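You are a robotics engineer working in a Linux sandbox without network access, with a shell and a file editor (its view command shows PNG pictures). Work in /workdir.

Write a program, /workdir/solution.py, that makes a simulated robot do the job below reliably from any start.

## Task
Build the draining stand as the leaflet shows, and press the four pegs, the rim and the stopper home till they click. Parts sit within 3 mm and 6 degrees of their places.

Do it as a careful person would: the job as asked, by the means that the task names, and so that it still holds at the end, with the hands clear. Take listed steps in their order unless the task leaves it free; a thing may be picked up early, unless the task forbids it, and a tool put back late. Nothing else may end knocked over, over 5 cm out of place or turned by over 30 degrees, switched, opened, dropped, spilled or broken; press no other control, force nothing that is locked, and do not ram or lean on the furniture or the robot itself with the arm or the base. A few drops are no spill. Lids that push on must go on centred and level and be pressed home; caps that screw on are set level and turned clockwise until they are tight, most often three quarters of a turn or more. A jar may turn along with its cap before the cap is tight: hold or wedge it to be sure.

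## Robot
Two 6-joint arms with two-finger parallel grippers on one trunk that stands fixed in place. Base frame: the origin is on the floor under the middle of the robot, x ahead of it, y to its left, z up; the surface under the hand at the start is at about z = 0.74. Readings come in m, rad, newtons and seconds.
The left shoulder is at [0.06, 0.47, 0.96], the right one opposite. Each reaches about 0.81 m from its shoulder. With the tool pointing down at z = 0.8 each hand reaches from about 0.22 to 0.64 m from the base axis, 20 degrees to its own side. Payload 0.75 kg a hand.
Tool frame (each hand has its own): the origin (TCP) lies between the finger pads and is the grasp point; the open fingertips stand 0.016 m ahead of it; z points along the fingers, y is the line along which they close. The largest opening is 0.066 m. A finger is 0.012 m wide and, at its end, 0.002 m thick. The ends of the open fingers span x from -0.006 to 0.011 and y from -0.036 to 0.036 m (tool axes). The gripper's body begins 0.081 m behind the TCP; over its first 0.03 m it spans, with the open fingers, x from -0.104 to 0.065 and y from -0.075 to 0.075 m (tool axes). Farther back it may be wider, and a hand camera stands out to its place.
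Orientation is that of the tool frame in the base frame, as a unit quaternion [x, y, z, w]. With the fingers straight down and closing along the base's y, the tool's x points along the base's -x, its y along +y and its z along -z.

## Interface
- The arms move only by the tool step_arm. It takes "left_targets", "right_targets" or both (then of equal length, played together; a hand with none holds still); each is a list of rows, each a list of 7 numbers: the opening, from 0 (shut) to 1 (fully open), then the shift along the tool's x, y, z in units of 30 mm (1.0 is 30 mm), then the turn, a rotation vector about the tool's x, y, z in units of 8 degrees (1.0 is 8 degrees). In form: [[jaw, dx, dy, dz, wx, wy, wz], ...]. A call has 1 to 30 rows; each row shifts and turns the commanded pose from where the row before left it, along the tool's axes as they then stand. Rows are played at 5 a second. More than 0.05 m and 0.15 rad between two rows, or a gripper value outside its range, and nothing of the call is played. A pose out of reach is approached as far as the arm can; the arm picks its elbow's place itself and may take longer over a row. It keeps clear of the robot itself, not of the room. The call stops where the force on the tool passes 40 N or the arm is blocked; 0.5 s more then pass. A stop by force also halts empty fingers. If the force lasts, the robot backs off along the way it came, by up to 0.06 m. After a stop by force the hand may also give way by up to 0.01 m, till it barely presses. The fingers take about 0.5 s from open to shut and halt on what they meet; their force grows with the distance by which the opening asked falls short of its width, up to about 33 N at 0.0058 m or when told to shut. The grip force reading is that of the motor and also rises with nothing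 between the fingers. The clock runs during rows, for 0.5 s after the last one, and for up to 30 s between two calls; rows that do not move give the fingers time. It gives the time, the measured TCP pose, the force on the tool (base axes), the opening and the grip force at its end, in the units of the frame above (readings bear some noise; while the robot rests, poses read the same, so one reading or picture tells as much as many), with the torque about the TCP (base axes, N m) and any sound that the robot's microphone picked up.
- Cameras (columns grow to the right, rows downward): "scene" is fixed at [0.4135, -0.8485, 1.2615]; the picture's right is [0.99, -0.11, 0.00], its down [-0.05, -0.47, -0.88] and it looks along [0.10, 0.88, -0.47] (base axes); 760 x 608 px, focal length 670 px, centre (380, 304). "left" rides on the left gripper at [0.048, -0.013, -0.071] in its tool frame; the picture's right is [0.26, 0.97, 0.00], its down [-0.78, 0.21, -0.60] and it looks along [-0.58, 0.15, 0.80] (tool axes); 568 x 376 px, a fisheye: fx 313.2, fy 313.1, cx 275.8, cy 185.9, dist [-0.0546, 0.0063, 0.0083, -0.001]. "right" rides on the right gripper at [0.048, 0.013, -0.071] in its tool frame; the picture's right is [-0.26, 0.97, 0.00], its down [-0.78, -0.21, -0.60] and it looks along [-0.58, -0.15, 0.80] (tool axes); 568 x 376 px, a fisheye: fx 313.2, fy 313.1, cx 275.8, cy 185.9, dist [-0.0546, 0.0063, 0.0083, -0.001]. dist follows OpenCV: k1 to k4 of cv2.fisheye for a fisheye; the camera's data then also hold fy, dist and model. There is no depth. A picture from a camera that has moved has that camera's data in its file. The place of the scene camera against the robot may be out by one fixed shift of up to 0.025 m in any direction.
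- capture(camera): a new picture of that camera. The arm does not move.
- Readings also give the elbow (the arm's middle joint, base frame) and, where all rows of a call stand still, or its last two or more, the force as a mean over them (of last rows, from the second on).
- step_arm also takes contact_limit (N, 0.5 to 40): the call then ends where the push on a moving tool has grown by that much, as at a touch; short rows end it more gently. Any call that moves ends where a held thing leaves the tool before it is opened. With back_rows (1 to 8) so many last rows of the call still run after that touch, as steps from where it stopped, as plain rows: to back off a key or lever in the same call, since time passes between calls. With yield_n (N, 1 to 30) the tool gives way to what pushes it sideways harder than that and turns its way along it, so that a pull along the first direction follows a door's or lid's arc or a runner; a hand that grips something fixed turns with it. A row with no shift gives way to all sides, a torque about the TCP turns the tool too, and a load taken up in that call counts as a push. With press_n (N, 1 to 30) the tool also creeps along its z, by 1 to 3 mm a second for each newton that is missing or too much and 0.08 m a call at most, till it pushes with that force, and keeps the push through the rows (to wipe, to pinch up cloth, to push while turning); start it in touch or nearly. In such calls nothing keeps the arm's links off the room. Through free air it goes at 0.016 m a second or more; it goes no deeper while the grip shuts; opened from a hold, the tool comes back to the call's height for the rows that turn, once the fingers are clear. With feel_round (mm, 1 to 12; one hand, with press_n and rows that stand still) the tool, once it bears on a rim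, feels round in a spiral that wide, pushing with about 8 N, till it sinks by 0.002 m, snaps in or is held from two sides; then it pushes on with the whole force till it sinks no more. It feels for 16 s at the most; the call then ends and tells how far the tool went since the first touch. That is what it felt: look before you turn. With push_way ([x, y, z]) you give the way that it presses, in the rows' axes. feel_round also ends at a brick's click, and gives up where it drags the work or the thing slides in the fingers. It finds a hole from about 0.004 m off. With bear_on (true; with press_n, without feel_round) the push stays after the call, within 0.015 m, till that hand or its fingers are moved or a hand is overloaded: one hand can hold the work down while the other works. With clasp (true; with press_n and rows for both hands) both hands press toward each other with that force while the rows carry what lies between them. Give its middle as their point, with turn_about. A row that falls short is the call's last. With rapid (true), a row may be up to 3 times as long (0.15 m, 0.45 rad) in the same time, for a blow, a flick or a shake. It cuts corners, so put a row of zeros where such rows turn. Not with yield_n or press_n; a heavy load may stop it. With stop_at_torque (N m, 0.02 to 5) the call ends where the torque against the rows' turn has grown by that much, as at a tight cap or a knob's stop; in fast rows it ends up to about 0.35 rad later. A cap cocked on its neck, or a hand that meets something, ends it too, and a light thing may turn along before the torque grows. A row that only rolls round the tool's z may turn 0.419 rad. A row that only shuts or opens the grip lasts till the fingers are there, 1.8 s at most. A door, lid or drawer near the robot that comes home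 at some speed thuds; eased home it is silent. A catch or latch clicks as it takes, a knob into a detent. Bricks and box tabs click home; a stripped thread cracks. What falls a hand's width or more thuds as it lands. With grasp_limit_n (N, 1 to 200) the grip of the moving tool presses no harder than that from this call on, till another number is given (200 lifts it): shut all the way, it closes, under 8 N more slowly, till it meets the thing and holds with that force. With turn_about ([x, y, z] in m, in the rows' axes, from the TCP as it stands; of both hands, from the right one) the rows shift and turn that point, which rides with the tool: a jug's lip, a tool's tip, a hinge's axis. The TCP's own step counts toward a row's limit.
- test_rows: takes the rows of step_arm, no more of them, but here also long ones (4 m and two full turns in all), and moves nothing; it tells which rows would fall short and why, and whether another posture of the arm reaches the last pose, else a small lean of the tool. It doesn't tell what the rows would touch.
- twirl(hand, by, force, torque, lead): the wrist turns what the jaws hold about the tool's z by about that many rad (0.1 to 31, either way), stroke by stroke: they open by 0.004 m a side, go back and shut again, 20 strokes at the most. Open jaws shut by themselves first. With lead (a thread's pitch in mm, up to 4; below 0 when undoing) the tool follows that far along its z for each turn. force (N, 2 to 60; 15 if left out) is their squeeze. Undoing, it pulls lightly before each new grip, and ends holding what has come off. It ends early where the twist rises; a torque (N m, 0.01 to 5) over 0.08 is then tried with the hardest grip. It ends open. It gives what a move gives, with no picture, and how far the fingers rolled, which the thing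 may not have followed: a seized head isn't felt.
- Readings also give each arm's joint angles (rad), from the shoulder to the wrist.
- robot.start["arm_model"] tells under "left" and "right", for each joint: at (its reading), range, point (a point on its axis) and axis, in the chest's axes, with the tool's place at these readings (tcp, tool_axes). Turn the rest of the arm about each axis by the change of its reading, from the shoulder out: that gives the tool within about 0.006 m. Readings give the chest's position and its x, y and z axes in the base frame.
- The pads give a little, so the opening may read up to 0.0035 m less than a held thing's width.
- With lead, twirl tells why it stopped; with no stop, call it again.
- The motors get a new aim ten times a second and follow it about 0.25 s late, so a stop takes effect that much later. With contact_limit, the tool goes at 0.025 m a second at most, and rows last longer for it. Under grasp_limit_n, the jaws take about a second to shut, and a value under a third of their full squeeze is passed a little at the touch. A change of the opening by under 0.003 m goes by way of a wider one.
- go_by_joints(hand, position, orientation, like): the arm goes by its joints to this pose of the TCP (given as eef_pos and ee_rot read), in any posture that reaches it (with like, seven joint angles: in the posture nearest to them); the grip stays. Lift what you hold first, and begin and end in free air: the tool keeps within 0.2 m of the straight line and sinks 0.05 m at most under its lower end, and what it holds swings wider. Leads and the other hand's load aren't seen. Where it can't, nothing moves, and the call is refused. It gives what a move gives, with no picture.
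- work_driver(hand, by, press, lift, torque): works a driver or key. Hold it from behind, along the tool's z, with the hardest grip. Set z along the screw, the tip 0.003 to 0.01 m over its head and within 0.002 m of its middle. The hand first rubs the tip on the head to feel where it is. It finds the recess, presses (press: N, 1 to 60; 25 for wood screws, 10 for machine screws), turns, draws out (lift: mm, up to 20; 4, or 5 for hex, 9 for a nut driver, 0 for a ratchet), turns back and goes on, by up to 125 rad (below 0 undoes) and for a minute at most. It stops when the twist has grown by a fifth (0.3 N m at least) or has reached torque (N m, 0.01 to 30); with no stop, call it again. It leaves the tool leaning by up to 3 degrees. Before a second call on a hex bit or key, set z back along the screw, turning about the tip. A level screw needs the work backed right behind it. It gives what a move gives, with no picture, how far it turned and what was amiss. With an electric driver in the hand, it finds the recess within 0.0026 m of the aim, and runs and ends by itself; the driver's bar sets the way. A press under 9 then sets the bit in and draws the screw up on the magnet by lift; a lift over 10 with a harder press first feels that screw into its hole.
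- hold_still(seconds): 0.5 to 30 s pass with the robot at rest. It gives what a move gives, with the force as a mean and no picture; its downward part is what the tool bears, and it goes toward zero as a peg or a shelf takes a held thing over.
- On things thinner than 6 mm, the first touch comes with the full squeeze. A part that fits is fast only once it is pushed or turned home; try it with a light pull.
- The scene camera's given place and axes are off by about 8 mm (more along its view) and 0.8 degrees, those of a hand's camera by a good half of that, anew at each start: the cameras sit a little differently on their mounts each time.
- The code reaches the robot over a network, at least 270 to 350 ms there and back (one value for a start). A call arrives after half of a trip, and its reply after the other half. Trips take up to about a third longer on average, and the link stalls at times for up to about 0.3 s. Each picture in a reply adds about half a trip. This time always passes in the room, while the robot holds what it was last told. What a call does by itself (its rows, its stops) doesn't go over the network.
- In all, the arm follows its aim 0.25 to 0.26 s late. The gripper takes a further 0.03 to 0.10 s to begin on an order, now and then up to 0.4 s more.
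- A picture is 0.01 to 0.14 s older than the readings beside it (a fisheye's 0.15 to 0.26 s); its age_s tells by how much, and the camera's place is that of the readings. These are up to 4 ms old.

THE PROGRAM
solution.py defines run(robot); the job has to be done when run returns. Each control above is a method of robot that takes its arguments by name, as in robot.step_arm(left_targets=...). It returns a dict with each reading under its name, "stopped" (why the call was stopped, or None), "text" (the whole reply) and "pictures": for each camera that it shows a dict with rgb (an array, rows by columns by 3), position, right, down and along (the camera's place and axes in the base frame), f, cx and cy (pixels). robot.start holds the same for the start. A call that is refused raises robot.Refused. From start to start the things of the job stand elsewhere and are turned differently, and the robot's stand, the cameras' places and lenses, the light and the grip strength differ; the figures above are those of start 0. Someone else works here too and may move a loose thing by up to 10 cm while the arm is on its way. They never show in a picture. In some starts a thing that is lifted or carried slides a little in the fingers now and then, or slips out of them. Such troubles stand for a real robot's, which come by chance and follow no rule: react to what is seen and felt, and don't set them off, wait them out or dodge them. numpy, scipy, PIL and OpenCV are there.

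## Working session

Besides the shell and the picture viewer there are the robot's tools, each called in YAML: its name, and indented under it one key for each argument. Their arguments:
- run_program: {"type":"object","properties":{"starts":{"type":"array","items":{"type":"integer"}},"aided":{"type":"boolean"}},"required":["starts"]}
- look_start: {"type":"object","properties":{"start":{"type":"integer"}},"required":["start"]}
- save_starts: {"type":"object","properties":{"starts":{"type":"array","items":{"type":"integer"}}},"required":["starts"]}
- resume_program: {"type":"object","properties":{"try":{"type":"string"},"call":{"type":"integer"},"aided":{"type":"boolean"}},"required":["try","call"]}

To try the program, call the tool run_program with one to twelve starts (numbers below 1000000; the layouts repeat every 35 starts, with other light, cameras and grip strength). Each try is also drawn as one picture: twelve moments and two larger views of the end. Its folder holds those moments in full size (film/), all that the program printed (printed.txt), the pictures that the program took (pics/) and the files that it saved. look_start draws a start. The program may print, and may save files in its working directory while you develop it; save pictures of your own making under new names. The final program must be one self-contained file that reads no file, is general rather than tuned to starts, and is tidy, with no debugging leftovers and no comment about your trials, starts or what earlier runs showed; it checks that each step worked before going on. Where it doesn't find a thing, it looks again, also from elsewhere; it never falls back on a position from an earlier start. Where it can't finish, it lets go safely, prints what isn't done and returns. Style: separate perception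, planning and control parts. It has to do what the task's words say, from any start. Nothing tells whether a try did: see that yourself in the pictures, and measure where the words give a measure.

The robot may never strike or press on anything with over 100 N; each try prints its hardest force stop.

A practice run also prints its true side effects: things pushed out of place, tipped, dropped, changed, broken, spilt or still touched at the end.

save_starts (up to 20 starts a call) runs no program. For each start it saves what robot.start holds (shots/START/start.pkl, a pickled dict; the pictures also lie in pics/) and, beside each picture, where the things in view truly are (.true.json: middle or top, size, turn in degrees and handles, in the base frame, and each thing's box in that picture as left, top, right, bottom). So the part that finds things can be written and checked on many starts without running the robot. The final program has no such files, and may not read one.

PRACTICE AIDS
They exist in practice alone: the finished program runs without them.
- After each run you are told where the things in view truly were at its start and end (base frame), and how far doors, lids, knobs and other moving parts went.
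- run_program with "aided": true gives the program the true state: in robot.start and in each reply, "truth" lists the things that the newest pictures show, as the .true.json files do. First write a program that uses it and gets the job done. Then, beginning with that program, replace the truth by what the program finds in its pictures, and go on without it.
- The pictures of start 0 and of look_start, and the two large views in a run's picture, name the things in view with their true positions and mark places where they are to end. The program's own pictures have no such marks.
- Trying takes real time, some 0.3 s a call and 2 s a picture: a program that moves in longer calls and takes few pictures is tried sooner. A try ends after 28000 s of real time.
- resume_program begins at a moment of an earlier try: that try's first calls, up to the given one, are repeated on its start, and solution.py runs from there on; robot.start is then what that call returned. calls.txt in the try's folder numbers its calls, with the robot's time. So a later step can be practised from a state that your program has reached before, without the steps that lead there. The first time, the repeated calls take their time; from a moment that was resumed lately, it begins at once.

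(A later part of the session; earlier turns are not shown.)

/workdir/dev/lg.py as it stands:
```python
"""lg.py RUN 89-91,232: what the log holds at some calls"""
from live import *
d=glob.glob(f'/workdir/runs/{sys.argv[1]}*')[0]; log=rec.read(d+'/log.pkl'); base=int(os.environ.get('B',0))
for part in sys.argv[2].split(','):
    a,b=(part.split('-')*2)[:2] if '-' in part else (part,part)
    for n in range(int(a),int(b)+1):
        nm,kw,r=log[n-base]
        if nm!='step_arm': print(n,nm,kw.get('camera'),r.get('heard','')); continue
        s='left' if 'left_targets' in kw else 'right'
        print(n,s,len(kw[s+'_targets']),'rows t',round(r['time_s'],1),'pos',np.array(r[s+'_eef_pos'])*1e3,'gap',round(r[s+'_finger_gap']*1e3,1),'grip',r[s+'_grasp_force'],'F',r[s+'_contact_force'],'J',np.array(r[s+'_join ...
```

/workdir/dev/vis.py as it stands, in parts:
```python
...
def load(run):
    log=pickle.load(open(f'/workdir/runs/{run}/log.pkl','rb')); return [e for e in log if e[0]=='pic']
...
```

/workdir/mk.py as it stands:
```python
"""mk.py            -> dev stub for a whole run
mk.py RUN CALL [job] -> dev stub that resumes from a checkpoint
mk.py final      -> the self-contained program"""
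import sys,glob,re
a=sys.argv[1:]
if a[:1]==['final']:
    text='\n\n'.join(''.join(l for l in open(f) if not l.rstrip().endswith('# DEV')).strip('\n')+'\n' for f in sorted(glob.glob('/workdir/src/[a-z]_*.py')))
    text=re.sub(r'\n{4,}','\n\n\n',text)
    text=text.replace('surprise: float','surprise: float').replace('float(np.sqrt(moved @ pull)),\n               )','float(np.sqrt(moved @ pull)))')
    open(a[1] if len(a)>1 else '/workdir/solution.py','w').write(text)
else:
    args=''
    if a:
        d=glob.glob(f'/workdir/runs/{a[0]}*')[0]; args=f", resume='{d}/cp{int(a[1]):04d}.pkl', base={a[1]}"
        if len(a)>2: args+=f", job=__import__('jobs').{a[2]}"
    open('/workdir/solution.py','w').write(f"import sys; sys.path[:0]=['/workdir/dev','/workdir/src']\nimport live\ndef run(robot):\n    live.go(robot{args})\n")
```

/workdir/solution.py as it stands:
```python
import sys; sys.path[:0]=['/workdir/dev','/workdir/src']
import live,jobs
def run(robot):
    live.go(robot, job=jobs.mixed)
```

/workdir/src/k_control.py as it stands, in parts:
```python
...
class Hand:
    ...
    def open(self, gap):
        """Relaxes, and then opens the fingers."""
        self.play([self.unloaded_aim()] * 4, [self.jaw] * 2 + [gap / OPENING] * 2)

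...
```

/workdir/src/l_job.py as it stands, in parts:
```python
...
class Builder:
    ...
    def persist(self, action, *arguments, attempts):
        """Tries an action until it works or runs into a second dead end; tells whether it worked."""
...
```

```bash
cd /workdir/dev; python lg.py 015_start51 180-183,195-198,220-222 | cut -c1-330; sed -n '/checkpoint rim/,/checkpoint stopper/p' ../runs/015_start51/say.txt | head -24| cut -c1-200; for r in ../runs/01[2-5]*; do echo $r; sed -n '/checkpoint rim/,/checkpoint stopper/p' $r/say.txt | grep -E "press|heard|left " | cut -c1-130 | head -8; done
```

```text
180 right 7 rows t 469.9 pos [567.  -90.6 864.6] gap 56.8 grip 22.2 F [0.6, 0.0, -0.7] J [ 0.7   0.79  1.09 -0.27  0.8   0.57]  
181 right 4 rows t 471.5 pos [566.5 -91.  863.7] gap 56.4 grip 22.1 F [2.6, 2.0, 10.7] J [ 0.7   0.79  1.1  -0.27  0.79  0.57]  
182 right 4 rows t 473.1 pos [565.1 -92.  859.7] gap 56.7 grip 21.3 F [12.4, 11.3, 18.7] J [ 0.7   0.79  1.1  -0.27  0.79  0.58]  
183 right 7 rows t 475.4 pos [563.6 -92.1 858.7] gap 56.7 grip 21.3 F [-8.5, -8.0, 21.5] J [ 0.7   0.79  1.1  -0.26  0.8   0.57]  
195 right 7 rows t 498.2 pos [558.4 -93.  838.5] gap 55.2 grip 18.8 F [4.9, 5.3, 0.5] J [ 0.71  0.81  1.13 -0.27  0.77  0.6 ]  
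196 right 4 rows t 499.8 pos [558.5 -93.5 837.4] gap 55.2 grip 18.8 F [-5.6, -6.0, 8.7] J [ 0.71  0.81  1.13 -0.27  0.76  0.6 ]  
197 right 4 rows t 501.5 pos [554.4 -94.8 826.8] gap 55.5 grip 19.2 F [7.9, 8.1, 11.2] J [ 0.71  0.82  1.14 -0.26  0.77  0.6 ]  
198 right 2 rows t 502.9 pos [546.7 -93.7 813.2] gap 0.0 grip 17.1 F [-3.5, -2.8, -1.1] J [ 0.71  0.84  1.14 -0.25  0.78  0.6 ]  stopped in row 2 (right hand): the held thing left the tool; the commanded pose is now the
220 right 4 rows t 565.3 pos [574.3 -91.1 864. ] gap 56.9 grip 21.7 F [-10.9, -7.7, 9.8] J [ 0.65  0.78  1.11 -0.07  0.72  0.18]  
221 right 4 rows t 566.9 pos [572.6 -91.7 854.6] gap 56.9 grip 22.3 F [-2.7, -1.8, 13.0] J [ 0.65  0.8   1.11 -0.07  0.72  0.17]  
222 right 2 rows t 568.1 pos [571.6 -92.3 852.6] gap 55.9 grip 20.0 F [4.4, 4.2, 0.1] J [ 0.65  0.8   1.11 -0.07  0.73  0.17]  
138 == checkpoint rim real 642 cpu 54
138  grip rim right cost 0.4 (0, 0, 12) lean 30 gap 66
142    settle [-0.34 -0.03 -0.87]
143    gripped 56.8 of 57.6
145    held 0.72 gap 56.8
145 INJECT drop of rim at row 9/24
147 SETBACK the rim slipped out of the fingers
163    found rim 0.88 [ 469.59 -213.12  759.6 ] T0
163  grip rim right cost 0.4 (0, 0, 12) lean 30 gap 66
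168    settle [ 0.42 -0.42 -0.37]
169    gripped 56.8 of 57.6
171    held 0.70 gap 56.8
173    watch 0.00 -> 0.74
177    over ['base', 'rim']: miss 2.17 h 23.0 tilt 0.5 r0.60 l0.77 F [-4.7 -3.7 -0.9] gap 56.8
178    settle [0.98 0.13 0.97]
179    settle [-0.33  0.23 -0.05]
179    aligned: miss 0.40 h 10.5 tilt 0.2  F [-0.6 -0.1 -3.8] gap 56.8
180    pecked: miss 0.80 h 1.2 tilt 0.0  F [ 0.6  0.  -0.7] gap 56.8
181    press 3: miss 0.27 h 0.3 tilt 0.2  F [ 2.6  2.  10.7] gap 56.4
182    press 7: miss 1.73 h -3.8 tilt 0.4  F [12.4 11.3 18.7] gap 56.7
183    press 11: miss 3.32 h -4.8 tilt 0.9  F [-8.5 -8.  21.5] gap 56.7
186    MOVED rim [ 8.46  3.23 26.47  1.02 -2.54  0.01] 8 0.08 -> 169 0.78
186    doubted: miss 1.54 h 4.2 tilt 0.3  F [-2.8 -0.9 -7.6] gap 55.2
186 SETBACK the rim has not gone into its seat
../runs/012_start70
287    heard snap
287    press 3: miss 0.71 h 1.2 tilt 0.2  F [ 4.6  4.6 11.6] gap 55.6
291    left True True rel [104.32  44.28  84.98]: miss 0.77 h 0.7 tilt 0.3 l0.65 r0.85 
../runs/012_start77
../runs/012_start78
298    heard snap
299    press 3: miss 0.86 h 1.0 tilt 0.1  F [ 2.1  2.7 13.2] gap 56.3
303    left True True rel [103.78  44.73  85.09]: miss 1.06 h 0.8 tilt 0.9 l0.76 r0.87 
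../runs/012_start99
../runs/013_start52
282    heard snap
283    press 3: miss 0.33 h 0.7 tilt 0.1  F [ 6.6  4.6 17.9] gap 56.9
287    left True True rel [104.17  45.28  85.2 ]: miss 0.86 h 0.9 tilt 0.3 l0.67 r0.92 
../runs/013_start64
../runs/013_start69
../runs/013_start77
313    heard snap
313    press 3: miss 0.10 h 0.6 tilt 0.1  F [-8.8 -7.5  9.7] gap 56.1
317    left True True rel [104.21  44.15  85.45]: miss 0.60 h 1.2 tilt 0.1 l0.89 r0.84 
../runs/014_start36
../runs/014_start37
../runs/014_start38
../runs/014_start39
../runs/015_start40
169    heard snap
169    press 3: miss 1.23 h 0.6 tilt 0.3  F [14.8 11.9 13.3] gap 56.4
173    left True True rel [104.52  45.31  85.24]: miss 0.25 h 0.9 tilt 0.5 r0.81 l0.86 
../runs/015_start44
../runs/015_start45
182    heard snap
182    press 3: miss 0.37 h 0.9 tilt 0.1  F [-11.5 -11.9   8.4] gap 57.1
186    left True True rel [103.84  44.88  85.54]: miss 0.10 h 1.2 tilt 0.2 r0.83 l0.83 
../runs/015_start46
155    heard snap
156    press 3: miss 0.68 h 0.9 tilt 0.2  F [ 4.2  3.6 13.8] gap 56.2
160    left True True rel [104.66  45.04  85.51]: miss 0.25 h 1.2 tilt 0.1 r0.81 l0.66 
../runs/015_start47
../runs/015_start48
../runs/015_start49
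293    heard snap
293    press 3: miss 0.47 h 0.2 tilt 0.1  F [ 9.8  8.7 15.6] gap 56.6
297    left True True rel [104.1   44.84  85.09]: miss 0.29 h 0.8 tilt 0.2 r0.87 l0.82 
../runs/015_start51
181    press 3: miss 0.27 h 0.3 tilt 0.2  F [ 2.6  2.  10.7] gap 56.4
182    press 7: miss 1.73 h -3.8 tilt 0.4  F [12.4 11.3 18.7] gap 56.7
183    press 11: miss 3.32 h -4.8 tilt 0.9  F [-8.5 -8.  21.5] gap 56.7
196    press 3: miss 0.39 h 0.3 tilt 0.3  F [-5.6 -6.   8.7] gap 55.2
197    press 7: miss 3.97 h -10.6 tilt 1.3  F [ 7.9  8.1 11.2] gap 55.5
220    press 3: miss 1.32 h 0.6 tilt 0.1  F [-10.9  -7.7   9.8] gap 56.9
221    press 7: miss 3.47 h -8.9 tilt 1.2  F [-2.7 -1.8 13. ] gap 56.9
228    left True False rel [104.51  45.07  85.14]: miss 1.26 h 0.8 tilt 0.1 r0.86 l0.78 
```

```bash
cd /workdir; cat src/c_parts.py
```

```text
from b_shapes import *  # DEV
# ======================================================================================
# The kit and the gripper, in millimetres.
# ======================================================================================


def slab(half_x, half_y, low, high, colour, spacing=3.1, x=0, y=0, outline=(OUTLINE, 1.0), crease=0.6):
    profile = [(-3, low), (0, low), (0, high), (-3, high)]
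    return Sweep(rectangle(half_x, half_y, spacing, 0, x, y), profile, colour, {2: crease} if crease else None, outline)


def mat_shape(half_x=158.8, half_y=398.0, thickness=12.0):
    return Shape([slab(half_x, half_y, -thickness, 0, BLUE, 6.3, crease=0)], [Block(half_x, half_y, -thickness, 0)])


def hoop_holder_shape(half_x=50.0, half_y=105.0, wall=30.0, height=22.0):
    middles = (wall / 2 - half_x, half_x - wall / 2)
    return Shape([slab(wall / 2, half_y, 0, height, WOOD, 3.3, x) for x in middles],
                 [Block(wall / 2, half_y, 0, height, x) for x in middles] + [Block(half_x, half_y, 0, 4)])


def peg_holder_shape(half_x=25.0, half_y=95.0, height=22.0):
    return Shape([slab(half_x, half_y, 0, height, WOOD, 3.3)], [Block(half_x, half_y, 0, height)])


def base_shape(half_x=145.0, half_y=100.0, corner=13.0, wall=17.0, undercut=3.1, floor=6.5,
               row_x=-33.9, rail_y=36.7, bar_y=-62.0, stud=3.7, stud_top=19.6,
               cup_x=103.9, cup_y=44.8, cup=32.6, cup_bore=28.6, cup_top=19.4,
               spout_x=103.8, spout_y=-54.7, spout_bore=4.0, spout_top=19.3):
    studs = [(row_x + end, y) for end in (-92, 92) for y in (rail_y - 35, rail_y + 35, bar_y)] + [(cup_x, cup_y)]
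    side = [(-5, 0), (-undercut, 0), (0, wall - 2), (-1, wall), (-4, wall)]
    drawing = [Sweep(rectangle(half_x, half_y, 3.1, corner), side, WHITE),
               Sweep(circle(60, cup_x, cup_y), [(cup, floor), (cup, cup_top), (cup_bore, cup_top), (cup_bore, floor)],
                     WHITE, {1: 0.4, 2: 0.4}, None),
               Holes([(spout_x, spout_y, spout_top)], EZ, spout_bore, WHITE, count=24)]
    drawing += [Sweep(circle(10, x, y), [(stud, floor), (stud, stud_top), (0, stud_top)], WHITE, {1: 0.3}, None) for x, y in studs]
    solids = [Block(half_x - 4, half_y - 4, 0, floor), Tube(cup_bore, cup, 0, cup_top, cup_x, cup_y),
              Tube(0, 7, 0, spout_top - 1, spout_x, spout_y)]
    solids += [Block(2, half_y - 5, 3, wall - 0.5, side * (half_x - 2.5)) for side in (1, -1)]
    solids += [Block(half_x - 5, 2, 3, wall - 0.5, 0, side * (half_y - 2.5)) for side in (1, -1)]
    return Shape(drawing, solids + [Tube(0, 4, 0, stud_top, x, y) for x, y in studs])


def drilled_shape(half_y, height, holes, hole, end_hole, sunk, colour):
    mouths = Holes([(x, 0, height - sunk) for x in (*holes, -92, 92)], EZ, [hole] * len(holes) + [end_hole] * 2, colour)
    return Shape([slab(102, half_y, 0, height, colour, 2.6), mouths], [Block(102, half_y, 0, height)])


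RAIL_HOLES = (-70, -42, -14, 14, 42, 70)
BAR_HOLES = (-66, -22, 22, 66)


def rail_shape(half_y=11.0, height=18.0, hole=4.36, end_hole=4.33, sunk=1.0):
    return drilled_shape(half_y, height, RAIL_HOLES, hole, end_hole, sunk, WOOD)


def bar_shape(half_y=14.0, height=20.0, hole=6.32, end_hole=4.35, sunk=0.7):
    return drilled_shape(half_y, height, BAR_HOLES, hole, end_hole, sunk, BROWN)


def hoop_shape(half=35.0, wire=4.0, top=90.0):
    spring = top - wire - half
    leg, angle = np.linspace(3, spring, 20), np.linspace(0, np.pi, 42)[1:-1]
    line = np.vstack([np.c_[0 * leg - half, 0 * leg, leg], np.c_[-half * np.cos(angle), 0 * angle, spring + half * np.sin(angle)],
                      np.c_[0 * leg + half, 0 * leg, leg[::-1]]])
    feet = [Sweep(circle(10, x), [(0, 0), (wire - 1, 0), (wire, 1)], GREEN) for x in (-half, half)]
    return Shape([Wire(line, wire, GREEN)] + feet, [Beads(line, wire)])


def peg_shape(shaft=6.0, cap=6.9, cap_low=85.0, cap_high=96.5, tip=3.9, length=100.0, point=4.5):
    return Shape([Sweep(circle(16), [(0, 0), (point, 0), (shaft, 2), (shaft, cap_low)], WOOD),
                  Sweep(circle(20), [(shaft, cap_low), (cap, cap_low), (cap, cap_high), (tip, length), (0, length)], GREEN)],
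                 [Tube(0, shaft, 0, length - 2), Tube(0, cap, cap_low, cap_high), Tube(0, tip, 0, length)])


def grid_shape(radius=24.5, ring=20.0, hub=8.8, bore=4.5, height=7.8):
    return Shape([Sweep(circle(56), [(ring, 0), (radius, 0), (radius, height), (ring, height)], GREEN, {2: 0.5}),
                  Sweep(circle(40), [(radius, height), (ring, height), (ring, 0)], GREEN, {1: 0.6}, None),
                  Sweep(circle(20), [(hub, 0), (hub, height), (bore, height), (bore, 0)], GREEN, {1: 0.5, 2: 1.0}, None)],
                 [Tube(0, radius, 0, height - 0.5)])


def sleeve_shape(radius=28.5, bore=25.5, height=85.0, first_row=20.5, row_pitch=11.0, spot=2.0):
    bearings = [(k + row / 2) * 2 * np.pi / 18 for row in range(5) for k in range(18)]
    axes = np.c_[np.cos(bearings), np.sin(bearings), np.zeros(90)]
    centres = radius * axes + np.outer(np.repeat(first_row + row_pitch * np.arange(5), 18), EZ)
    wall = [(bore, 1), (bore, 0), (radius, 0), (radius, height), (bore, height), (bore, height - 1)]
    return Shape([Sweep(circle(64), wall, STEEL, {1: 0.5, 2: 0.5, 3: 1.0, 4: 1.0}, (SEAM, 0.25)),
                  Holes(centres, axes, spot, STEEL, SPOT, 0.7, 4)], [Tube(bore, radius, 0, height)])


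def rim_shape(flange=28.8, spigot=25.0, bore=22.0, shoulder=7.3, height=15.4):
    profile = [(bore, 1), (bore, 0), (spigot, 0), (spigot, shoulder), (flange, shoulder), (flange, height), (bore, height), (bore, 1)]
    return Shape([Sweep(circle(56), profile, GREEN, {5: 0.6}, (OUTLINE, 1.0)),
                  Sweep(circle(48), [(flange, height), (bore, height), (bore, 0)], GREEN, {1: 0.7}, None)],
                 [Tube(bore, spigot, 0, height), Tube(bore, flange, shoulder, height)])


def stopper_shape(radius=12.0, top=9.6, height=20.0, shoulder=17.6, bore=7.3):
    return Shape([Sweep(circle(36), [(bore, 0), (radius, 0), (radius, shoulder), (top, height), (0, height)], BLACK),
                  Holes([(0, 0, 0)], -EZ, bore, BLACK, weight=0.7)], [Tube(0, radius, 0, shoulder), Tube(0, top, 0, height)])


UPRIGHT, ON_SIDE, UPTURNED = about_x(0), about_x(np.pi / 2), about_x(np.pi)


@dataclass
class Hold:
    """A place to grip a thing: a point on it, the width there, and how far past it the fingertips go.

    The fingers close along the y of the hold's axes. They come down its z, or lean about its y.
    From a shallow hold they sink on a little, as far as what lies under the thing lets them.
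    To a skewed hold they come turned by the skew, and the thing turns to their pads as they shut.
    """
    point: tuple
    width: float
    depth: float
    cost: float = 0.0
    axes: np.ndarray = field(default_factory=UPRIGHT.copy)
    skew: np.ndarray = field(default_factory=UPRIGHT.copy)

    @property
    def shallow(self):
        return self.depth < 2

    def yielding(self):
        """The motion of the thing, in its own frame, as the fingers shut."""
        point = pose(np.array(self.point) * MM, self.axes)
        return point @ pose(rotation=self.skew) @ inverse(point)


@dataclass(eq=False)
class Kind:
    """A kind of thing. folds: how often it looks the same in a turn about z (0: round)."""
    name: str
    shape: Shape
    colour: int
    folds: int
    rests: tuple = (UPRIGHT,)           # how it may lie on a level surface, the handiest way first
    holds: tuple = ()
    fallen_holds: tuple = ()            # further ones, for when it does not stand upright
    entry: float = 0.0                  # mm from where it first meets its seat to where it is home
    clicks: bool = False
    feet: tuple = ((0, 0, 0),)          # the points that have to meet the seat
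    drop: float = 0.0                   # mm above its seat at which the fingers have no more room and let go
    topples: float = 0.0                # a tilt from which it falls upright, if it cannot be turned back otherwise

    @property
    def round(self):
        return self.folds in (0, 18)


def bar_kind(name, shape, colour):
    """A bar is gripped across, best in its middle; by its top alone where it lies close to the mat's edge."""
    width, height = 2 * shape.high[1] / MM, shape.high[2] / MM
    holds = (*(Hold((x, 0, height / 2 + 1), width, 5, abs(x) / 25) for x in (0, -14, 14, -28, 28, -42, 42)),
             *(Hold((x, 0, height - 1.5), width, 2.5, 1.2 + abs(x) / 20) for x in (0, -14, 14)))
    fallen = tuple(Hold((x, -side * (width / 2 - 4), height / 2), height, 3, abs(x) / 25, about_x(side * np.pi / 2))
                   for x in (0, -28, 28) for side in (1, -1))
    return Kind(name, shape, colour, 2, (UPRIGHT, ON_SIDE), holds, fallen, 14, feet=((-92, 0, 0), (92, 0, 0)), topples=40 * DEG)


def hoop_kind():
    """A hoop is gripped at its top; a fallen one by a leg, or else anywhere round its wire."""
    holds = tuple(Hold((0, 0, 86), 8, 7, abs(roll) / 70, about_x(roll * DEG)) for roll in (0, -18, 18, -32, 32))
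    leg = about_y(np.pi / 2)
    stations = (((35, 0, 50), leg, 1.0), ((35, 0, 22), leg, 1.6), ((24.7, 0, 75.7), about_y(np.pi / 4), 1.6), ((0, 0, 86), UPRIGHT, 1.6))
    fallen = (*(Hold(point, 8, 1.5, cost, axes @ about_x(k * np.pi / 4)) for point, axes, cost in stations for k in range(8)),
              *(Hold((35, 0, 50), 8, -1.5, 1.1, leg @ about_x(side * np.pi / 2)) for side in (1, -1)))
    return Kind("hoop", hoop_shape(), GREEN, 2, (ON_SIDE,), holds, fallen, 17.5, feet=((-35, 0, 0), (35, 0, 0)))


MAT = Kind("mat", mat_shape(), BLUE, 2)
HOOP_HOLDER = Kind("hoop holder", hoop_holder_shape(), WOOD, 2)
PEG_HOLDER = Kind("peg holder", peg_holder_shape(), WOOD, 2)
BASE = Kind("base", base_shape(), WHITE, 1)
RAIL, BAR, HOOP = bar_kind("rail", rail_shape(), WOOD), bar_kind("peg bar", bar_shape(), BROWN), hoop_kind()
PEG = Kind("peg", peg_shape(), WOOD, 0, (ON_SIDE,), (Hold((0, 0, 91), 13.8, 4), Hold((0, 0, 74), 12, 4, 0.2)),
           (Hold((0, 0, 74), 12, 0.5, 0.6), *(Hold((0, 0, z), 12, 3, 1.0) for z in (55, 35, 15))), 16, True)
GRID = Kind("grid", grid_shape(), GREEN, 0, holds=(Hold((0, 0, 4.8), 49, 2.5), Hold((0, 0, 7.3), 49, 2.5, 0.3)), entry=14, drop=11.5)
SLEEVE = Kind("sleeve", sleeve_shape(), STEEL, 18, (UPRIGHT, ON_SIDE), (Hold((0, 0, 72), 57, 6), Hold((0, 0, 52), 57, 6, 0.3)), entry=14)
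RIM = Kind("rim", rim_shape(), GREEN, 0, (UPRIGHT, UPTURNED), (Hold((0, 0, 12), 57.6, 3),), (Hold((0, 0, 11), 57.6, 1),), 7.5, True, topples=72 * DEG)
STOPPER = Kind("stopper", stopper_shape(), BLACK, 0, (UPRIGHT, ON_SIDE, UPTURNED), (Hold((0, 0, 12), 24, 4),), entry=14, clicks=True)

CARRIERS = (BASE, HOOP_HOLDER, PEG_HOLDER)

WALL_HOLDS = [Hold((x, y, 12.5), 4, 3.5, axes=about_z(facing)) for x, y, facing in
              ((0, -97.5, 0), (0, 97.5, 0), (-143, 0, np.pi / 2), (143, 0, np.pi / 2))]

# In the mat's frame: the room that the leaflet on its easel may take up, the wall, the side table and the table's front edge.
EASEL = Shape([], [Block(150, 215, -12, 70, 365), Block(130, 215, -12, 290, 385)])
SURROUNDINGS = (EASEL, Shape([], [Block(900, 100, -12, 900, 0, 702)]), Shape([], [Block(500, 200, -12, 130, 350, -785)]))
TABLE_FRONT = -0.18

# How the kit is laid out: roughly where the mat lies, the base and the holders on the mat, the hoops and pegs in their holders.
MAT_PLACE = pose((0.48, 0.05, 0.752))
BASE_PLACE = flat_pose(0.0457, 0, 0, -np.pi / 2)
HOOP_HOLDER_PLACE, PEG_HOLDER_PLACE = pose((0.0707, 0.2798, 0)), pose((0.1057, -0.2797, 0))
HOOP_SLOTS = [pose((0, (36 * k - 90) * MM, 4 * MM)) for k in range(6)]
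PEG_SLOTS = [pose((0, (67.5 - 45 * k) * MM, 4 * MM)) for k in range(4)]

# Where the parts belong, in the frame of the base.
FLOOR, ROW_X, RAIL_Y, BAR_Y, CUP, SPOUT = 6.8, -34.1, 36.8, -61.8, (103.9, 44.8), (103.8, -54.7)


def seat(x, y, z, yaw=0.0):
    return flat_pose(x * MM, y * MM, z * MM, yaw)


RAIL_SEATS = [seat(ROW_X, RAIL_Y + side, FLOOR) for side in (35, -35)]
HOOP_SEATS = [seat(ROW_X + x, RAIL_Y, FLOOR + 0.7, np.pi / 2) for x in RAIL_HOLES[::-1]]
GRID_SEAT = SLEEVE_SEAT = seat(*CUP, FLOOR)
RIM_SEAT = seat(*CUP, FLOOR + 77.5)
STOPPER_SEAT = seat(*SPOUT, FLOOR)
BAR_SEAT = seat(ROW_X, BAR_Y, FLOOR)
PEG_SEATS = [seat(ROW_X + x, BAR_Y, FLOOR + 3.9) for x in BAR_HOLES]

TABLE_TOP = 0.74
MAT_TOP = TABLE_TOP + 0.012

OPENING = 0.066
FINGER_END = 15.6 * MM
PINCH = np.array([4, 0, 11]) * MM       # the middle of the fingertips' pads in the tool's frame


def corners(half_x, half_y, low, high, x=0, y=0):
    return np.array(list(itertools.product((x - half_x, x + half_x), (y - half_y, y + half_y), (low, high))), float)


def finger_hulls(gap):
    """Both fingers as the corners of convex pieces, in the tool's frame."""
    middle = [(x, y, -35) for x in (-19.2, 19.1) for y in (5, 24)]
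    wedge = [(x, y, 15.6) for x in (-1, 8.9) for y in (0, 2)] + middle
    angle = np.arange(12) * np.pi / 6
    bulge = [(x, y, z) for x, z in (*zip(15 + 13.5 * np.cos(angle), -51.5 + 13.5 * np.sin(angle)), (23.1, -44)) for y in (7, 26.2)]
    root = middle + [(x, y, -85) for x in (-30, 20) for y in (7, 26.2)]
    return [(np.array(piece) * MM + (0, gap / 2, 0)) * (1, side, 1) for piece in (wedge, bulge, root) for side in (1, -1)]


def body_hulls(side):
    """The slide, the housing, the motor and the hand's camera; side is 1 for the left hand."""
    camera = [(x, (y - 14) * side, z) for x, z in ((65, -80), (52, -69), (54, -93), (24, -84), (24, -90)) for y in (-10, 10)]
    return [corners(*box) * MM for box in ((24, 72, -111, -81), (29, 24, -140, -83, -75), (32, 32, -200, -111))] + [np.array(camera) * MM]


class FingerEdges:
    """The outlines of the open fingers as their own camera sees them."""

    def edges(self, eye):
        lines = (((8.87, 2.1, 15.6), (19.1, 24, -35), 14, (0, 1, 1)), ((8.87, 0.07, 15.6), (-1, 0.07, 15.6), 5, (0, -1, 1)),
                 ((-1, 0.07, 15.6), (-19, 5, -35), 14, (0, -1, 0)))
        pieces = []
        for (a, b, count, outward), side in itertools.product(lines, (1, -1)):
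            mirror, way = np.array([1, side, 1]), np.subtract(b, a)
            points = (a + np.linspace(0.1, 0.85, count)[:, None] * way) * MM + (0, OPENING / 2, 0)
            pieces.append(Edges.of(points * mirror, unit(way) * mirror, -unit(outward) * mirror, BLACK, OUTLINE))
        return pieces


FINGERS = Shape([FingerEdges()], [Block(1, 1, -200, -199)])
```

```bash
cd /workdir; ls runs/015_start51 | grep -v "^cp" | head -20; sed -n '1,/checkpoint rim/p' runs/015_start51/say.txt | cut -c1-170; grep -il "sleeve" runs/015_start51/*.txt runs/015_start51/*.json 2>/dev/null
```

```text
calls.txt
film
film.png
log.pkl
obs.pkl
ov
pics
printed.txt
say.txt
solution.py
trail.txt
34 stock 0.79 cast [ 0.   -0.01] [-0.03  0.  ]
34    found peg bar 0.84 [326.84 -18.85 762.01] T0
34    found rail 0.91 [344.61 301.22 760.67] T1
34    found rail 0.85 [437.15 436.51 758.5 ] T6
34    found sleeve 0.82 [ 584.03 -427.51  781.85] T0
34    found rim 0.82 [ 355.83 -357.69  759.39] T0
34    found grid 0.89 [ 487.97 -346.83  755.48] T0
34    found stopper 0.95 [ 678.09 -239.3   749.97] T0
34 == checkpoint grid real 179 cpu 29
34 base shift [-0.  0.  0.]
34  grip grid right cost 1.0 (0, 0, 7.3) lean 20 gap 66
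38    settle [-0.55 -0.02  1.61]
39    gripped 47.6 of 49
41    held 0.71 gap 47.6
41 INJECT drop of grid at row 3/21
43 SETBACK the grid slipped out of the fingers
57    found grid 0.86 [ 500.51 -300.69  755.03] T2
57  grip grid right cost 1.0 (0, 0, 7.3) lean 19 gap 66
61    settle [-1.03  0.48 -0.03]
62    gripped 47.8 of 49
64    held 0.79 gap 47.8
65 INJECT drop of grid at row 5/27
67 SETBACK the grid slipped out of the fingers
82    found grid 0.92 [ 490.28 -255.25  755.53] T0
82  grip grid right cost 1.0 (0, 0, 7.3) lean 20 gap 66
86    settle [-1.15 -0.66 -0.41]
87    gripped 47.9 of 49
89    held 0.77 gap 47.9
92    watch 0.00 -> 0.65
95    over ['base', 'grid']: miss 1.23 h 30.9 tilt 0.3 r0.71 l0.74 F [-11.5  -8.7  -0.7] gap 47.9
96    settle [-1.21 -0.51 -0.63]
97    settle [ 0.27 -0.08 -0.33]
97    aligned: miss 0.28 h 16.7 tilt 0.1  F [ 7.7  5.5 -0.1] gap 47.9
98    pecked: miss 0.18 h 7.8 tilt 0.2  F [-11.5  -9.6   0.5] gap 47.9
102    left True False rel [103.47  45.72   7.03]: miss 1.02 h 0.2 tilt 1.7 r0.79 l0.76 
102 == checkpoint sleeve real 480 cpu 40
102  grip sleeve right cost 0.6 (0, 0, 72) lean 30 gap 66
106    settle [ 0.85 -0.36 -0.34]
107    gripped 55.4 of 57
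109    held 0.73 gap 55.4
109 INJECT drop of sleeve at row 2/22
111 SETBACK the sleeve slipped out of the fingers
119    found sleeve 0.66 [ 669.37 -462.7   767.6 ] T91
119  grip sleeve right cost 1.2 (0, 0, 72) lean 40 gap 66
123    settle [ 0.43 -0.34 -0.46]
124    gripped 56.1 of 57
126    held 0.45 gap 56.1
130    MOVED base [-0.02 -4.73 -0.   -0.03  0.01  0.04] 290 0.57 -> 446 0.87
130    over ['base', 'sleeve']: miss 0.92 h 27.1 tilt 0.9 r0.59 l0.80 F [ 3.2  1.2 -1. ] gap 56.1
131    settle [ 0.88  0.07 -0.67]
132    settle [-0.11  0.62 -0.07]
132    aligned: miss 0.63 h 16.9 tilt 0.2  F [ 1.6  1.8 -1.6] gap 56.1
133    pecked: miss 0.68 h 7.2 tilt 0.3  F [ 7.3  3.  -0.4] gap 56.1
134    press 3: miss 0.86 h -0.6 tilt 0.1  F [-3.  -2.1  8.8] gap 56.1
138    left True False rel [104.57  44.69  91.57]: miss 0.39 h -0.2 tilt 0.1 r0.56 l0.85 
138 == checkpoint rim real 642 cpu 54
runs/015_start51/printed.txt
runs/015_start51/say.txt
runs/015_start51/trail.txt
```

```bash
cd /workdir; grep -i -h "sleeve" runs/015_start51/printed.txt | cut -c1-600; for r in 012_start70 012_start78 013_start52 013_start77 015_start40 015_start45 015_start46 015_start49; do echo $r; grep -E "found sleeve" runs/$r/say.txt | cut -c1-100; sed -n '/checkpoint sleeve/,/checkpoint rim/p' runs/$r/say.txt | grep "left T\|left F" | cut -c1-120; grep -i "cutlery sleeve" runs/$r/printed.txt | cut -c1-400 | tail -2; done; python - <<'E'
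import json,glob
for s in (0,10,12,18,24,34,1):
    for f in glob.glob(f'/workdir/shots/{s}/pics/*scene*.true.json'):
        for t in json.load(open(f)):
            if isinstance(t,dict) and 'cutlery' in t.get('name',''): print(s,t)
E
```

```text
Setback: the sleeve slipped out of the fingers.
012_start70
34    found sleeve 0.43 [ 503.91 -410.91  767.78] T90
272    left True False rel [104.39  43.66   5.69]: miss 1.24 h -1.1 tilt 0.2 l0.83 r0.71 
012_start78
34    found sleeve 0.72 [ 477.44 -287.2   794.13] T0
282    left True False rel [105.42  45.18   6.13]: miss 1.56 h -0.7 tilt 0.8 l0.80 r0.72 
013_start52
34    found sleeve 0.68 [ 484.68 -361.34  794.12] T0
268    left True False rel [104.47  44.62   5.86]: miss 0.60 h -0.9 tilt 0.3 l0.81 r0.76 
013_start77
34    found sleeve 0.71 [ 589.79 -422.52  783.75] T13
297    left True False rel [103.98  44.57   6.07]: miss 0.24 h -0.7 tilt 0.2 l0.83 r0.69 
015_start40
68    found sleeve 0.74 [ 508.57 -290.83  793.77] T0
133    left True False rel [107.09  45.02   7.32]: miss 3.20 h 0.5 tilt 2.0 r0.53 l0.85 
152    left True False rel [105.08  44.58   6.61]: miss 1.20 h -0.2 tilt 0.6 r0.52 l0.95 
015_start45
34    found sleeve 0.7 [ 440.35 -353.98  768.36] T90
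118    found sleeve 0.74 [ 445.68 -219.03  779.82] T90
139    left True False rel [104.43  44.65   6.38]: miss 0.55 h -0.4 tilt 0.4 r0.67 l0.94 
015_start46
68    found sleeve 0.74 [ 670.77 -335.03  782.16] T0
120    found sleeve 0.86 [ 679.46 -317.31  781.38] T0
139    left True False rel [104.4   44.42   6.59]: miss 0.63 h -0.2 tilt 0.1 r0.54 l0.68 
015_start49
34    found sleeve 0.81 [ 428.11 -231.24  793.65] T0
232    found sleeve 0.83 [ 516.45 -140.66  793.53] T0
253    left True False rel [104.5   45.21   6.31]: miss 0.73 h -0.5 tilt 0.3 r0.66 l0.75 
```

```bash
cd /workdir; ls shots | head -50 | tr '\n' ' '; ls shots/0 shots/0/pics; python - <<'E'
import json,glob
for s in (0,10,12,18,24,34,1,7,15,35,45,70):
    for f in glob.glob(f'/workdir/shots/{s}/pics/*.true.json'):
        j=json.load(open(f)); L=j if isinstance(j,list) else next(v for v in j.values() if isinstance(v,list))
        for t in L:
            if 'cutlery' in t.get('name',''): print(s,f[-20:],{k:v for k,v in t.items() if k!='box'})
E
head -c 1500 runs/015_start51/printed.txt
```

```text
0 1 10 11 12 13 14 15 16 17 18 19 2 20 21 22 23 24 25 26 27 28 29 3 30 31 32 33 34 4 5 6 7 8 9 shots/0:
pics
start.pkl

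shots/0/pics:
000_left.json
000_left.png
000_left.true.json
000_right.json
000_right.png
000_right.true.json
000_scene.json
000_scene.png
000_scene.true.json
0 /000_scene.true.json {'name': 'cutlery sleeve', 'centre': [0.498, -0.407, 0.768], 'size': [0.057, 0.057, 0.085], 'yaw': 174.0, 'tilt': 90, 'foot_top_z': [0.728, 0.807]}
0 /000_right.true.json {'name': 'cutlery sleeve', 'centre': [0.498, -0.407, 0.768], 'size': [0.057, 0.057, 0.085], 'yaw': 174.0, 'tilt': 90, 'foot_top_z': [0.728, 0.807]}
0 s/000_left.true.json {'name': 'cutlery sleeve', 'centre': [0.498, -0.407, 0.768], 'size': [0.057, 0.057, 0.085], 'yaw': 174.0, 'tilt': 90, 'foot_top_z': [0.728, 0.807]}
10 /000_scene.true.json {'name': 'cutlery sleeve', 'centre': [0.445, -0.35, 0.768], 'size': [0.057, 0.057, 0.085], 'yaw': 9.0, 'tilt': 90, 'foot_top_z': [0.729, 0.808]}
10 /000_right.true.json {'name': 'cutlery sleeve', 'centre': [0.445, -0.35, 0.768], 'size': [0.057, 0.057, 0.085], 'yaw': 9.0, 'tilt': 90, 'foot_top_z': [0.729, 0.808]}
10 s/000_left.true.json {'name': 'cutlery sleeve', 'centre': [0.445, -0.35, 0.768], 'size': [0.057, 0.057, 0.085], 'yaw': 9.0, 'tilt': 90, 'foot_top_z': [0.729, 0.808]}
12 /000_scene.true.json {'name': 'cutlery sleeve', 'centre': [0.384, -0.458, 0.768], 'size': [0.057, 0.057, 0.085], 'yaw': 177.0, 'tilt': 90, 'foot_top_z': [0.734, 0.801]}
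12 /000_right.true.json {'name': 'cutlery sleeve', 'centre': [0.384, -0.458, 0.768], 'size': [0.057, 0.057, 0.085], 'yaw': 177.0, 'tilt': 90, 'foot_top_z': [0.734, 0.801]}
12 s/000_left.true.json {'name': 'cutlery sleeve', 'centre': [0.384, -0.458, 0.768], 'size': [0.057, 0.057, 0.085], 'yaw': 177.0, 'tilt': 90, 'foot_top_z': [0.734, 0.801]}
18 /000_scene.true.json {'name': 'cutlery sleeve', 'centre': [0.514, -0.336, 0.768], 'size': [0.057, 0.057, 0.085], 'yaw': -4.0, 'tilt': 90, 'foot_top_z': [0.73, 0.807]}
18 /000_right.true.json {'name': 'cutlery sleeve', 'centre': [0.514, -0.336, 0.768], 'size': [0.057, 0.057, 0.085], 'yaw': -4.0, 'tilt': 90, 'foot_top_z': [0.73, 0.807]}
18 s/000_left.true.json {'name': 'cutlery sleeve', 'centre': [0.514, -0.336, 0.768], 'size': [0.057, 0.057, 0.085], 'yaw': -4.0, 'tilt': 90, 'foot_top_z': [0.73, 0.807]}
24 /000_scene.true.json {'name': 'cutlery sleeve', 'centre': [0.437, -0.464, 0.768], 'size': [0.057, 0.057, 0.085], 'yaw': -176.0, 'tilt': 90, 'foot_top_z': [0.734, 0.801]}
24 /000_right.true.json {'name': 'cutlery sleeve', 'centre': [0.437, -0.464, 0.768], 'size': [0.057, 0.057, 0.085], 'yaw': -176.0, 'tilt': 90, 'foot_top_z': [0.734, 0.801]}
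24 s/000_left.true.json {'name': 'cutlery sleeve', 'centre': [0.437, -0.464, 0.768], 'size': [0.057, 0.057, 0.085], 'yaw': -176.0, 'tilt': 90, 'foot_top_z': [0.734, 0.801]}
34 /000_scene.true.json {'name': 'cutlery sleeve', 'centre': [0.317, -0.442, 0.768], 'size': [0.057, 0.057, 0.085], 'yaw': 175.0, 'tilt': 90, 'foot_top_z': [0.737, 0.8]}
34 /000_right.true.json {'name': 'cutlery sleeve', 'centre': [0.317, -0.442, 0.768], 'size': [0.057, 0.057, 0.085], 'yaw': 175.0, 'tilt': 90, 'foot_top_z': [0.737, 0.8]}
34 s/000_left.true.json {'name': 'cutlery sleeve', 'centre': [0.317, -0.442, 0.768], 'size': [0.057, 0.057, 0.085], 'yaw': 175.0, 'tilt': 90, 'foot_top_z': [0.737, 0.8]}
1 /000_scene.true.json {'name': 'cutlery sleeve', 'centre': [0.57, -0.415, 0.782], 'size': [0.057, 0.057, 0.085], 'yaw': 83.0, 'tilt': 0, 'foot_top_z': [0.74, 0.825]}
1 /000_right.true.json {'name': 'cutlery sleeve', 'centre': [0.57, -0.415, 0.782], 'size': [0.057, 0.057, 0.085], 'yaw': 83.0, 'tilt': 0, 'foot_top_z': [0.74, 0.825]}
1 s/000_left.true.json {'name': 'cutlery sleeve', 'centre': [0.57, -0.415, 0.782], 'size': [0.057, 0.057, 0.085], 'yaw': 83.0, 'tilt': 0, 'foot_top_z': [0.74, 0.825]}
7 /000_scene.true.json {'name': 'cutlery sleeve', 'centre': [0.594, -0.419, 0.788], 'size': [0.057, 0.057, 0.085], 'yaw': 105.0, 'tilt': 13, 'foot_top_z': [0.738, 0.837]}
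7 /000_right.true.json {'name': 'cutlery sleeve', 'centre': [0.594, -0.419, 0.788], 'size': [0.057, 0.057, 0.085], 'yaw': 105.0, 'tilt': 13, 'foot_top_z': [0.738, 0.837]}
7 s/000_left.true.json {'name': 'cutlery sleeve', 'centre': [0.594, -0.419, 0.788], 'size': [0.057, 0.057, 0.085], 'yaw': 105.0, 'tilt': 13, 'foot_top_z': [0.738, 0.837]}
15 /000_scene.true.json {'name': 'cutlery sleeve', 'centre': [0.54, -0.161, 0.794], 'size': [0.057, 0.057, 0.085], 'yaw': -11.0, 'tilt': 0, 'foot_top_z': [0.752, 0.837]}
15 /000_right.true.json {'name': 'cutlery sleeve', 'centre': [0.54, -0.161, 0.794], 'size': [0.057, 0.057, 0.085], 'yaw': -11.0, 'tilt': 0, 'foot_top_z': [0.752, 0.837]}
15 s/000_left.true.json {'name': 'cutlery sleeve', 'centre': [0.54, -0.161, 0.794], 'size': [0.057, 0.057, 0.085], 'yaw': -11.0, 'tilt': 0, 'foot_top_z': [0.752, 0.837]}
Setback: the grid slipped out of the fingers.
Setback: the grid slipped out of the fingers.
Setback: the sleeve slipped out of the fingers.
Setback: the rim slipped out of the fingers.
Setback: the rim has not gone into its seat.
Setback: the rim slipped out of the fingers.
Setback: the peg slipped out of the fingers.
Setback: the stopper slipped out of the fingers.
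Setback: no hand can take the stopper to its seat.
Setback: the peg bar slipped out of the fingers.
Setback: the peg slipped out of the fingers.
Setback: the peg slipped out of the fingers.
Setback: the peg does not come to hang over its seat.
```

```bash
cd /workdir/dev; cat live.py jobs.py cp.py; ls ../runs/015_start51 | grep cp
```

```text
"""development wrapper: logs replies, draws overlays, keeps checkpoints; RESUME names a checkpoint file"""
import os; os.environ['OMP_NUM_THREADS']=os.environ['OPENBLAS_NUM_THREADS']='1'
from vis import *
import rec,traceback,io
KINDS={k.name:k for k in (MAT,HOOP_HOLDER,PEG_HOLDER,BASE,RAIL,BAR,HOOP,PEG,GRID,SLEEVE,RIM,STOPPER)}
class P(pickle.Pickler):
    def persistent_id(s,o):
        if isinstance(o,Kind): return 'k'+o.name
        if isinstance(o,Shape): return next(('s'+k.name for k in KINDS.values() if k.shape is o),None)
        if isinstance(o,(rec.Rec,rec.Replay)): return 'robot'
        if isinstance(o,Blobs): return 'none'
def load_state(fn,robot):
    class U(pickle.Unpickler):
        def persistent_load(s,i): return robot if i=='robot' else None if i=='none' else KINDS[i[1:]] if i[0]=='k' else KINDS[i[1:]].shape
    return U(open(fn,'rb')).load()
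def go(robot,resume=None,base=0,job=None,out='.',save=True):
    R=robot if isinstance(robot,rec.Replay) else rec.Rec(robot); say=open(out+'/say.txt','w',buffering=1); os.makedirs(out+'/ov',exist_ok=True); t0=time.time(); c0=time.process_time(); obs=open(out+'/obs.pkl','wb')
    def on(name,*a):
        n=R.n+base
        if name=='say': print(n,a[0],file=say)
        elif name=='observed' and B.stretches:
            S,v=a; fits=v.fits
            if not hasattr(v,'n'): v.n=n-(1 if R.last==[v.arm.name,S.other(v.arm).name] else 0)
            cv2.imwrite(f'{out}/ov/{v.n:04d}{v.arm.name[0]}.jpg',draw(v.picture,fits,1.5,f'{v.n} {v.arm.name}'),[1,85])
            pickle.dump(dict(n=v.n-base,arm=v.arm.name,cam=v.picture.pose,blocked=np.packbits(v.picture.blocked),things=[(t.kind.name,t.found,t.pose,t.holder and t.holder.name,t.rests_on is S.base,f.agreement if f else None,f.found if f else 0,f.share if f else 0) for t in S.things for f in [fits.get(t)]]),obs); obs.flush()
            last[v.arm.name]=fits
        elif name=='checkpoint':
            print(n,'== checkpoint',a[1].kind.name if a[1] else '',f'real {time.time()-t0:.0f} cpu {time.process_time()-c0:.0f}',file=say)
            if save: P(open(f'{out}/cp{n:04d}.pkl','wb')).dump(a[0])
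        elif name=='held':
            b,t,seen=a; f=last[t.holder.name].get(t); print(n,f'   held {f.agreement if f else -1:.2f} gap {t.holder.gap*1e3:.1f}',file=say)
        elif name=='report':
            b,st,tag=a; e=st.errors(); arm=st.part.holder; ag=' '.join(f'{k[0]}{f[st.part].agreement:.2f}' for k,f in last.items() if f.get(st.part)) if tag[:4] in('over','left') else ''
            print(n,f'   {tag}: miss {e[0]*1e3:.2f} h {e[1]*1e3:.1f} tilt {e[2]/DEG:.1f} {ag}',(f'F {np.array(b.hands[arm].reply[arm.name+"_contact_force"])} gap {arm.gap*1e3:.1f}' if arm else ''),file=say)
        elif name=='found': print(n,'   found',a[1].kind.name,round(a[2],2),a[1].middle*1e3,f'T{angle_between(a[1].pose[:3,2],EZ)/DEG:.0f}',file=say)
        elif name=='tracked': trail.write(f'{n} tracked {a[1].kind.name} {a[2]:.0f} {a[3]:.2f}\n')
        elif name=='trail': trail.write(f'{n} {a[0].arm.name} odd {a[1]:.1f} {a[2]*1e3}\n')
    last={}; trail=open(out+'/trail.txt','w',buffering=1)
    HOOKS[:]=[on]
    B=load_state(resume,R) if resume else Builder(R)
    try: (job or Builder.work)(B)
    except rec.End: pass
    except Exception: print(traceback.format_exc()[-1500:],file=say); print('CRASH',R.n+base,traceback.format_exc()[-200:])
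    on('checkpoint',B,None)
    return B
Scene.searching=False
def inject(B,p,kinds=None,seed=None,later=0.1):
    """practice only: opens the fingers somewhere on a carry"""
    rnd=np.random.default_rng(seed or int(abs(B.scene.left.joints[0])*1e4)); play,travel=Hand.play,Hand.travel; state={'on':False}; count={}
    def travel2(s,goal,gap=None):
        t=s.scene.held(s.arm)
        if t and norm(s.arm.tool(goal)[:3,3]-s.arm.tool()[:3,3])>0.06 and (kinds is None or t.kind in kinds):
            count[t]=count.get(t,0)+1; state['on']=rnd.random()<(p if count[t]==1 else later if count[t]<4 else 0)
        travel(s,goal,gap)
    def play2(s,aims,jaws):
        if not state['on']: return play(s,aims,jaws)
        state['on']=False; k=int(rnd.uniform(.05,.85)*(len(aims)-3)); j=min((s.width+.012)/OPENING,1)
        hook('say',f'INJECT drop of {s.scene.held(s.arm).kind.name} at row {k}/{len(aims)}')
        play(s,list(aims[:k+2])+[aims[k+1]]*3,[0]*k+[j]*5); play(s,[s.aim]*2,[0,0])
    Hand.play,Hand.travel=play2,travel2
from live import *
def drops(B,p=0.6,kinds=None,which=(0,1,2),most=9):
    inject(B,p,kinds)
    if not B.stretches: B.persist(B.take_stock,attempts=2)
    try:
        for k in which:
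            stretch=B.stretches[k]
            for step in stretch:
                if step.done or not all(c.done for c in step.carriers): continue
                hook('checkpoint',B,step.part)
                if not B.persist(B.mount,stretch,step,attempts=most):
                    hook('checkpoint',B,step.part); hook('say','GIVEN UP'); print('GIVEN UP',step.part.kind.name)
                    B.persist(B.finish,attempts=2)
                    B.scene.things=[t for t in B.scene.things if t.found]
    finally: B.persist(B.finish,attempts=2)
def late(B): drops(B,0.8,None,(1,2))
def early(B): drops(B,0.7,[HOOP],(0,))
def mixed(B): (early if int(abs(B.scene.left.joints[0])*1e4)%3==0 else late)(B)
from live import *
def load_cp(run,n=None):
    d=glob.glob(f'/workdir/runs/{run}*')[0]; f=sorted(glob.glob(d+'/cp*.pkl'))[-1] if n is None else f'{d}/cp{n:04d}.pkl'
    return load_state(f,None)
cp0034.pkl
cp0102.pkl
cp0138.pkl
cp0228.pkl
cp0353.pkl
cp0398.pkl
cp0420.pkl
cp0466.pkl
cp0513.pkl
cp0548.pkl
```

```bash
cd /workdir/dev; cat >> jobs.py <<'E'
def tell(B,words=('sleeve',)):
    R=B.crew.hands[B.scene.left].robot
    for t in R.capture(camera='scene').get('truth') or []:
        if any(w in t['name'] for w in words): print({k:v for k,v in t.items() if k!='box'})
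def rimtest(B):
    tell(B); st=B.stretches[1][2]
    print(B.persist(B.mount,B.stretches[1],st,attempts=1),st.clicked); B.persist(B.finish,attempts=2); tell(B)
E
cd ..; python mk.py 015_start51 138 rimtest; cat solution.py; head -3 runs/015_start51/calls.txt; cat dev/rec.py
```

```text
import sys; sys.path[:0]=['/workdir/dev','/workdir/src']
import live
def run(robot):
    live.go(robot, resume='/workdir/runs/015_start51/cp0138.pkl', base=138, job=__import__('jobs').rimtest)
1 3.6 s step_arm
2 6.9 s step_arm
3 7.2 s capture
import pickle,cv2,numpy as np,os
class Rec:
    """wraps the robot, logs every reply (pictures as png bytes)"""
    def __init__(s,robot,name='log.pkl'):
        s.r=robot; s.Refused=robot.Refused; s.start=robot.start; s.f=open(name,'wb'); s.n=0; s.last=[]; s.put('start',{},robot.start)
    def put(s,name,kw,rep):
        rep=dict(rep)
        if rep.get('pictures'): rep['pictures']={k:dict(v,rgb=cv2.imencode('.png',np.asarray(v['rgb']),[cv2.IMWRITE_PNG_COMPRESSION,1])[1]) for k,v in rep['pictures'].items()}
        pickle.dump((name,kw,rep),s.f); s.f.flush()
    def __getattr__(s,name):
        if name.startswith('__'): raise AttributeError(name)
        def call(**kw):
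            s.n+=1; s.last=s.last[-1:]+[kw.get('camera')]
            try: rep=getattr(s.r,name)(**kw)
            except s.Refused as e: pickle.dump((name,kw,{'refused':str(e)}),s.f); raise
            s.put(name,kw,rep); return rep
        return call
def read(path):
    f=open(path,'rb'); out=[]
    while True:
        try: out.append(pickle.load(f))
        except EOFError: return out
def unpack(rep):
    rep=dict(rep)
    if rep.get('pictures'): rep['pictures']={k:dict(v,rgb=cv2.imdecode(v['rgb'],1)) for k,v in rep['pictures'].items()}
    return rep
class End(BaseException): pass
class Replay:
    class Refused(Exception): pass
    def __init__(s,path,upto=None):
        s.log=read(path); s.start=unpack(s.log[0][2]); s.n=0; s.last=[]; s.upto=upto or len(s.log)-1
    def __getattr__(s,name):
        if name.startswith('__'): raise AttributeError(name)
        def call(**kw):
            if s.n>=s.upto: raise End()
            s.n+=1; s.last=s.last[-1:]+[kw.get('camera')]; nm,k,rep=s.log[s.n]
            if nm!=name: print('replay diverged at',s.n,nm,name); raise End()
            if 'refused' in rep: raise s.Refused(rep['refused'])
            return unpack(rep)
        return call
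```

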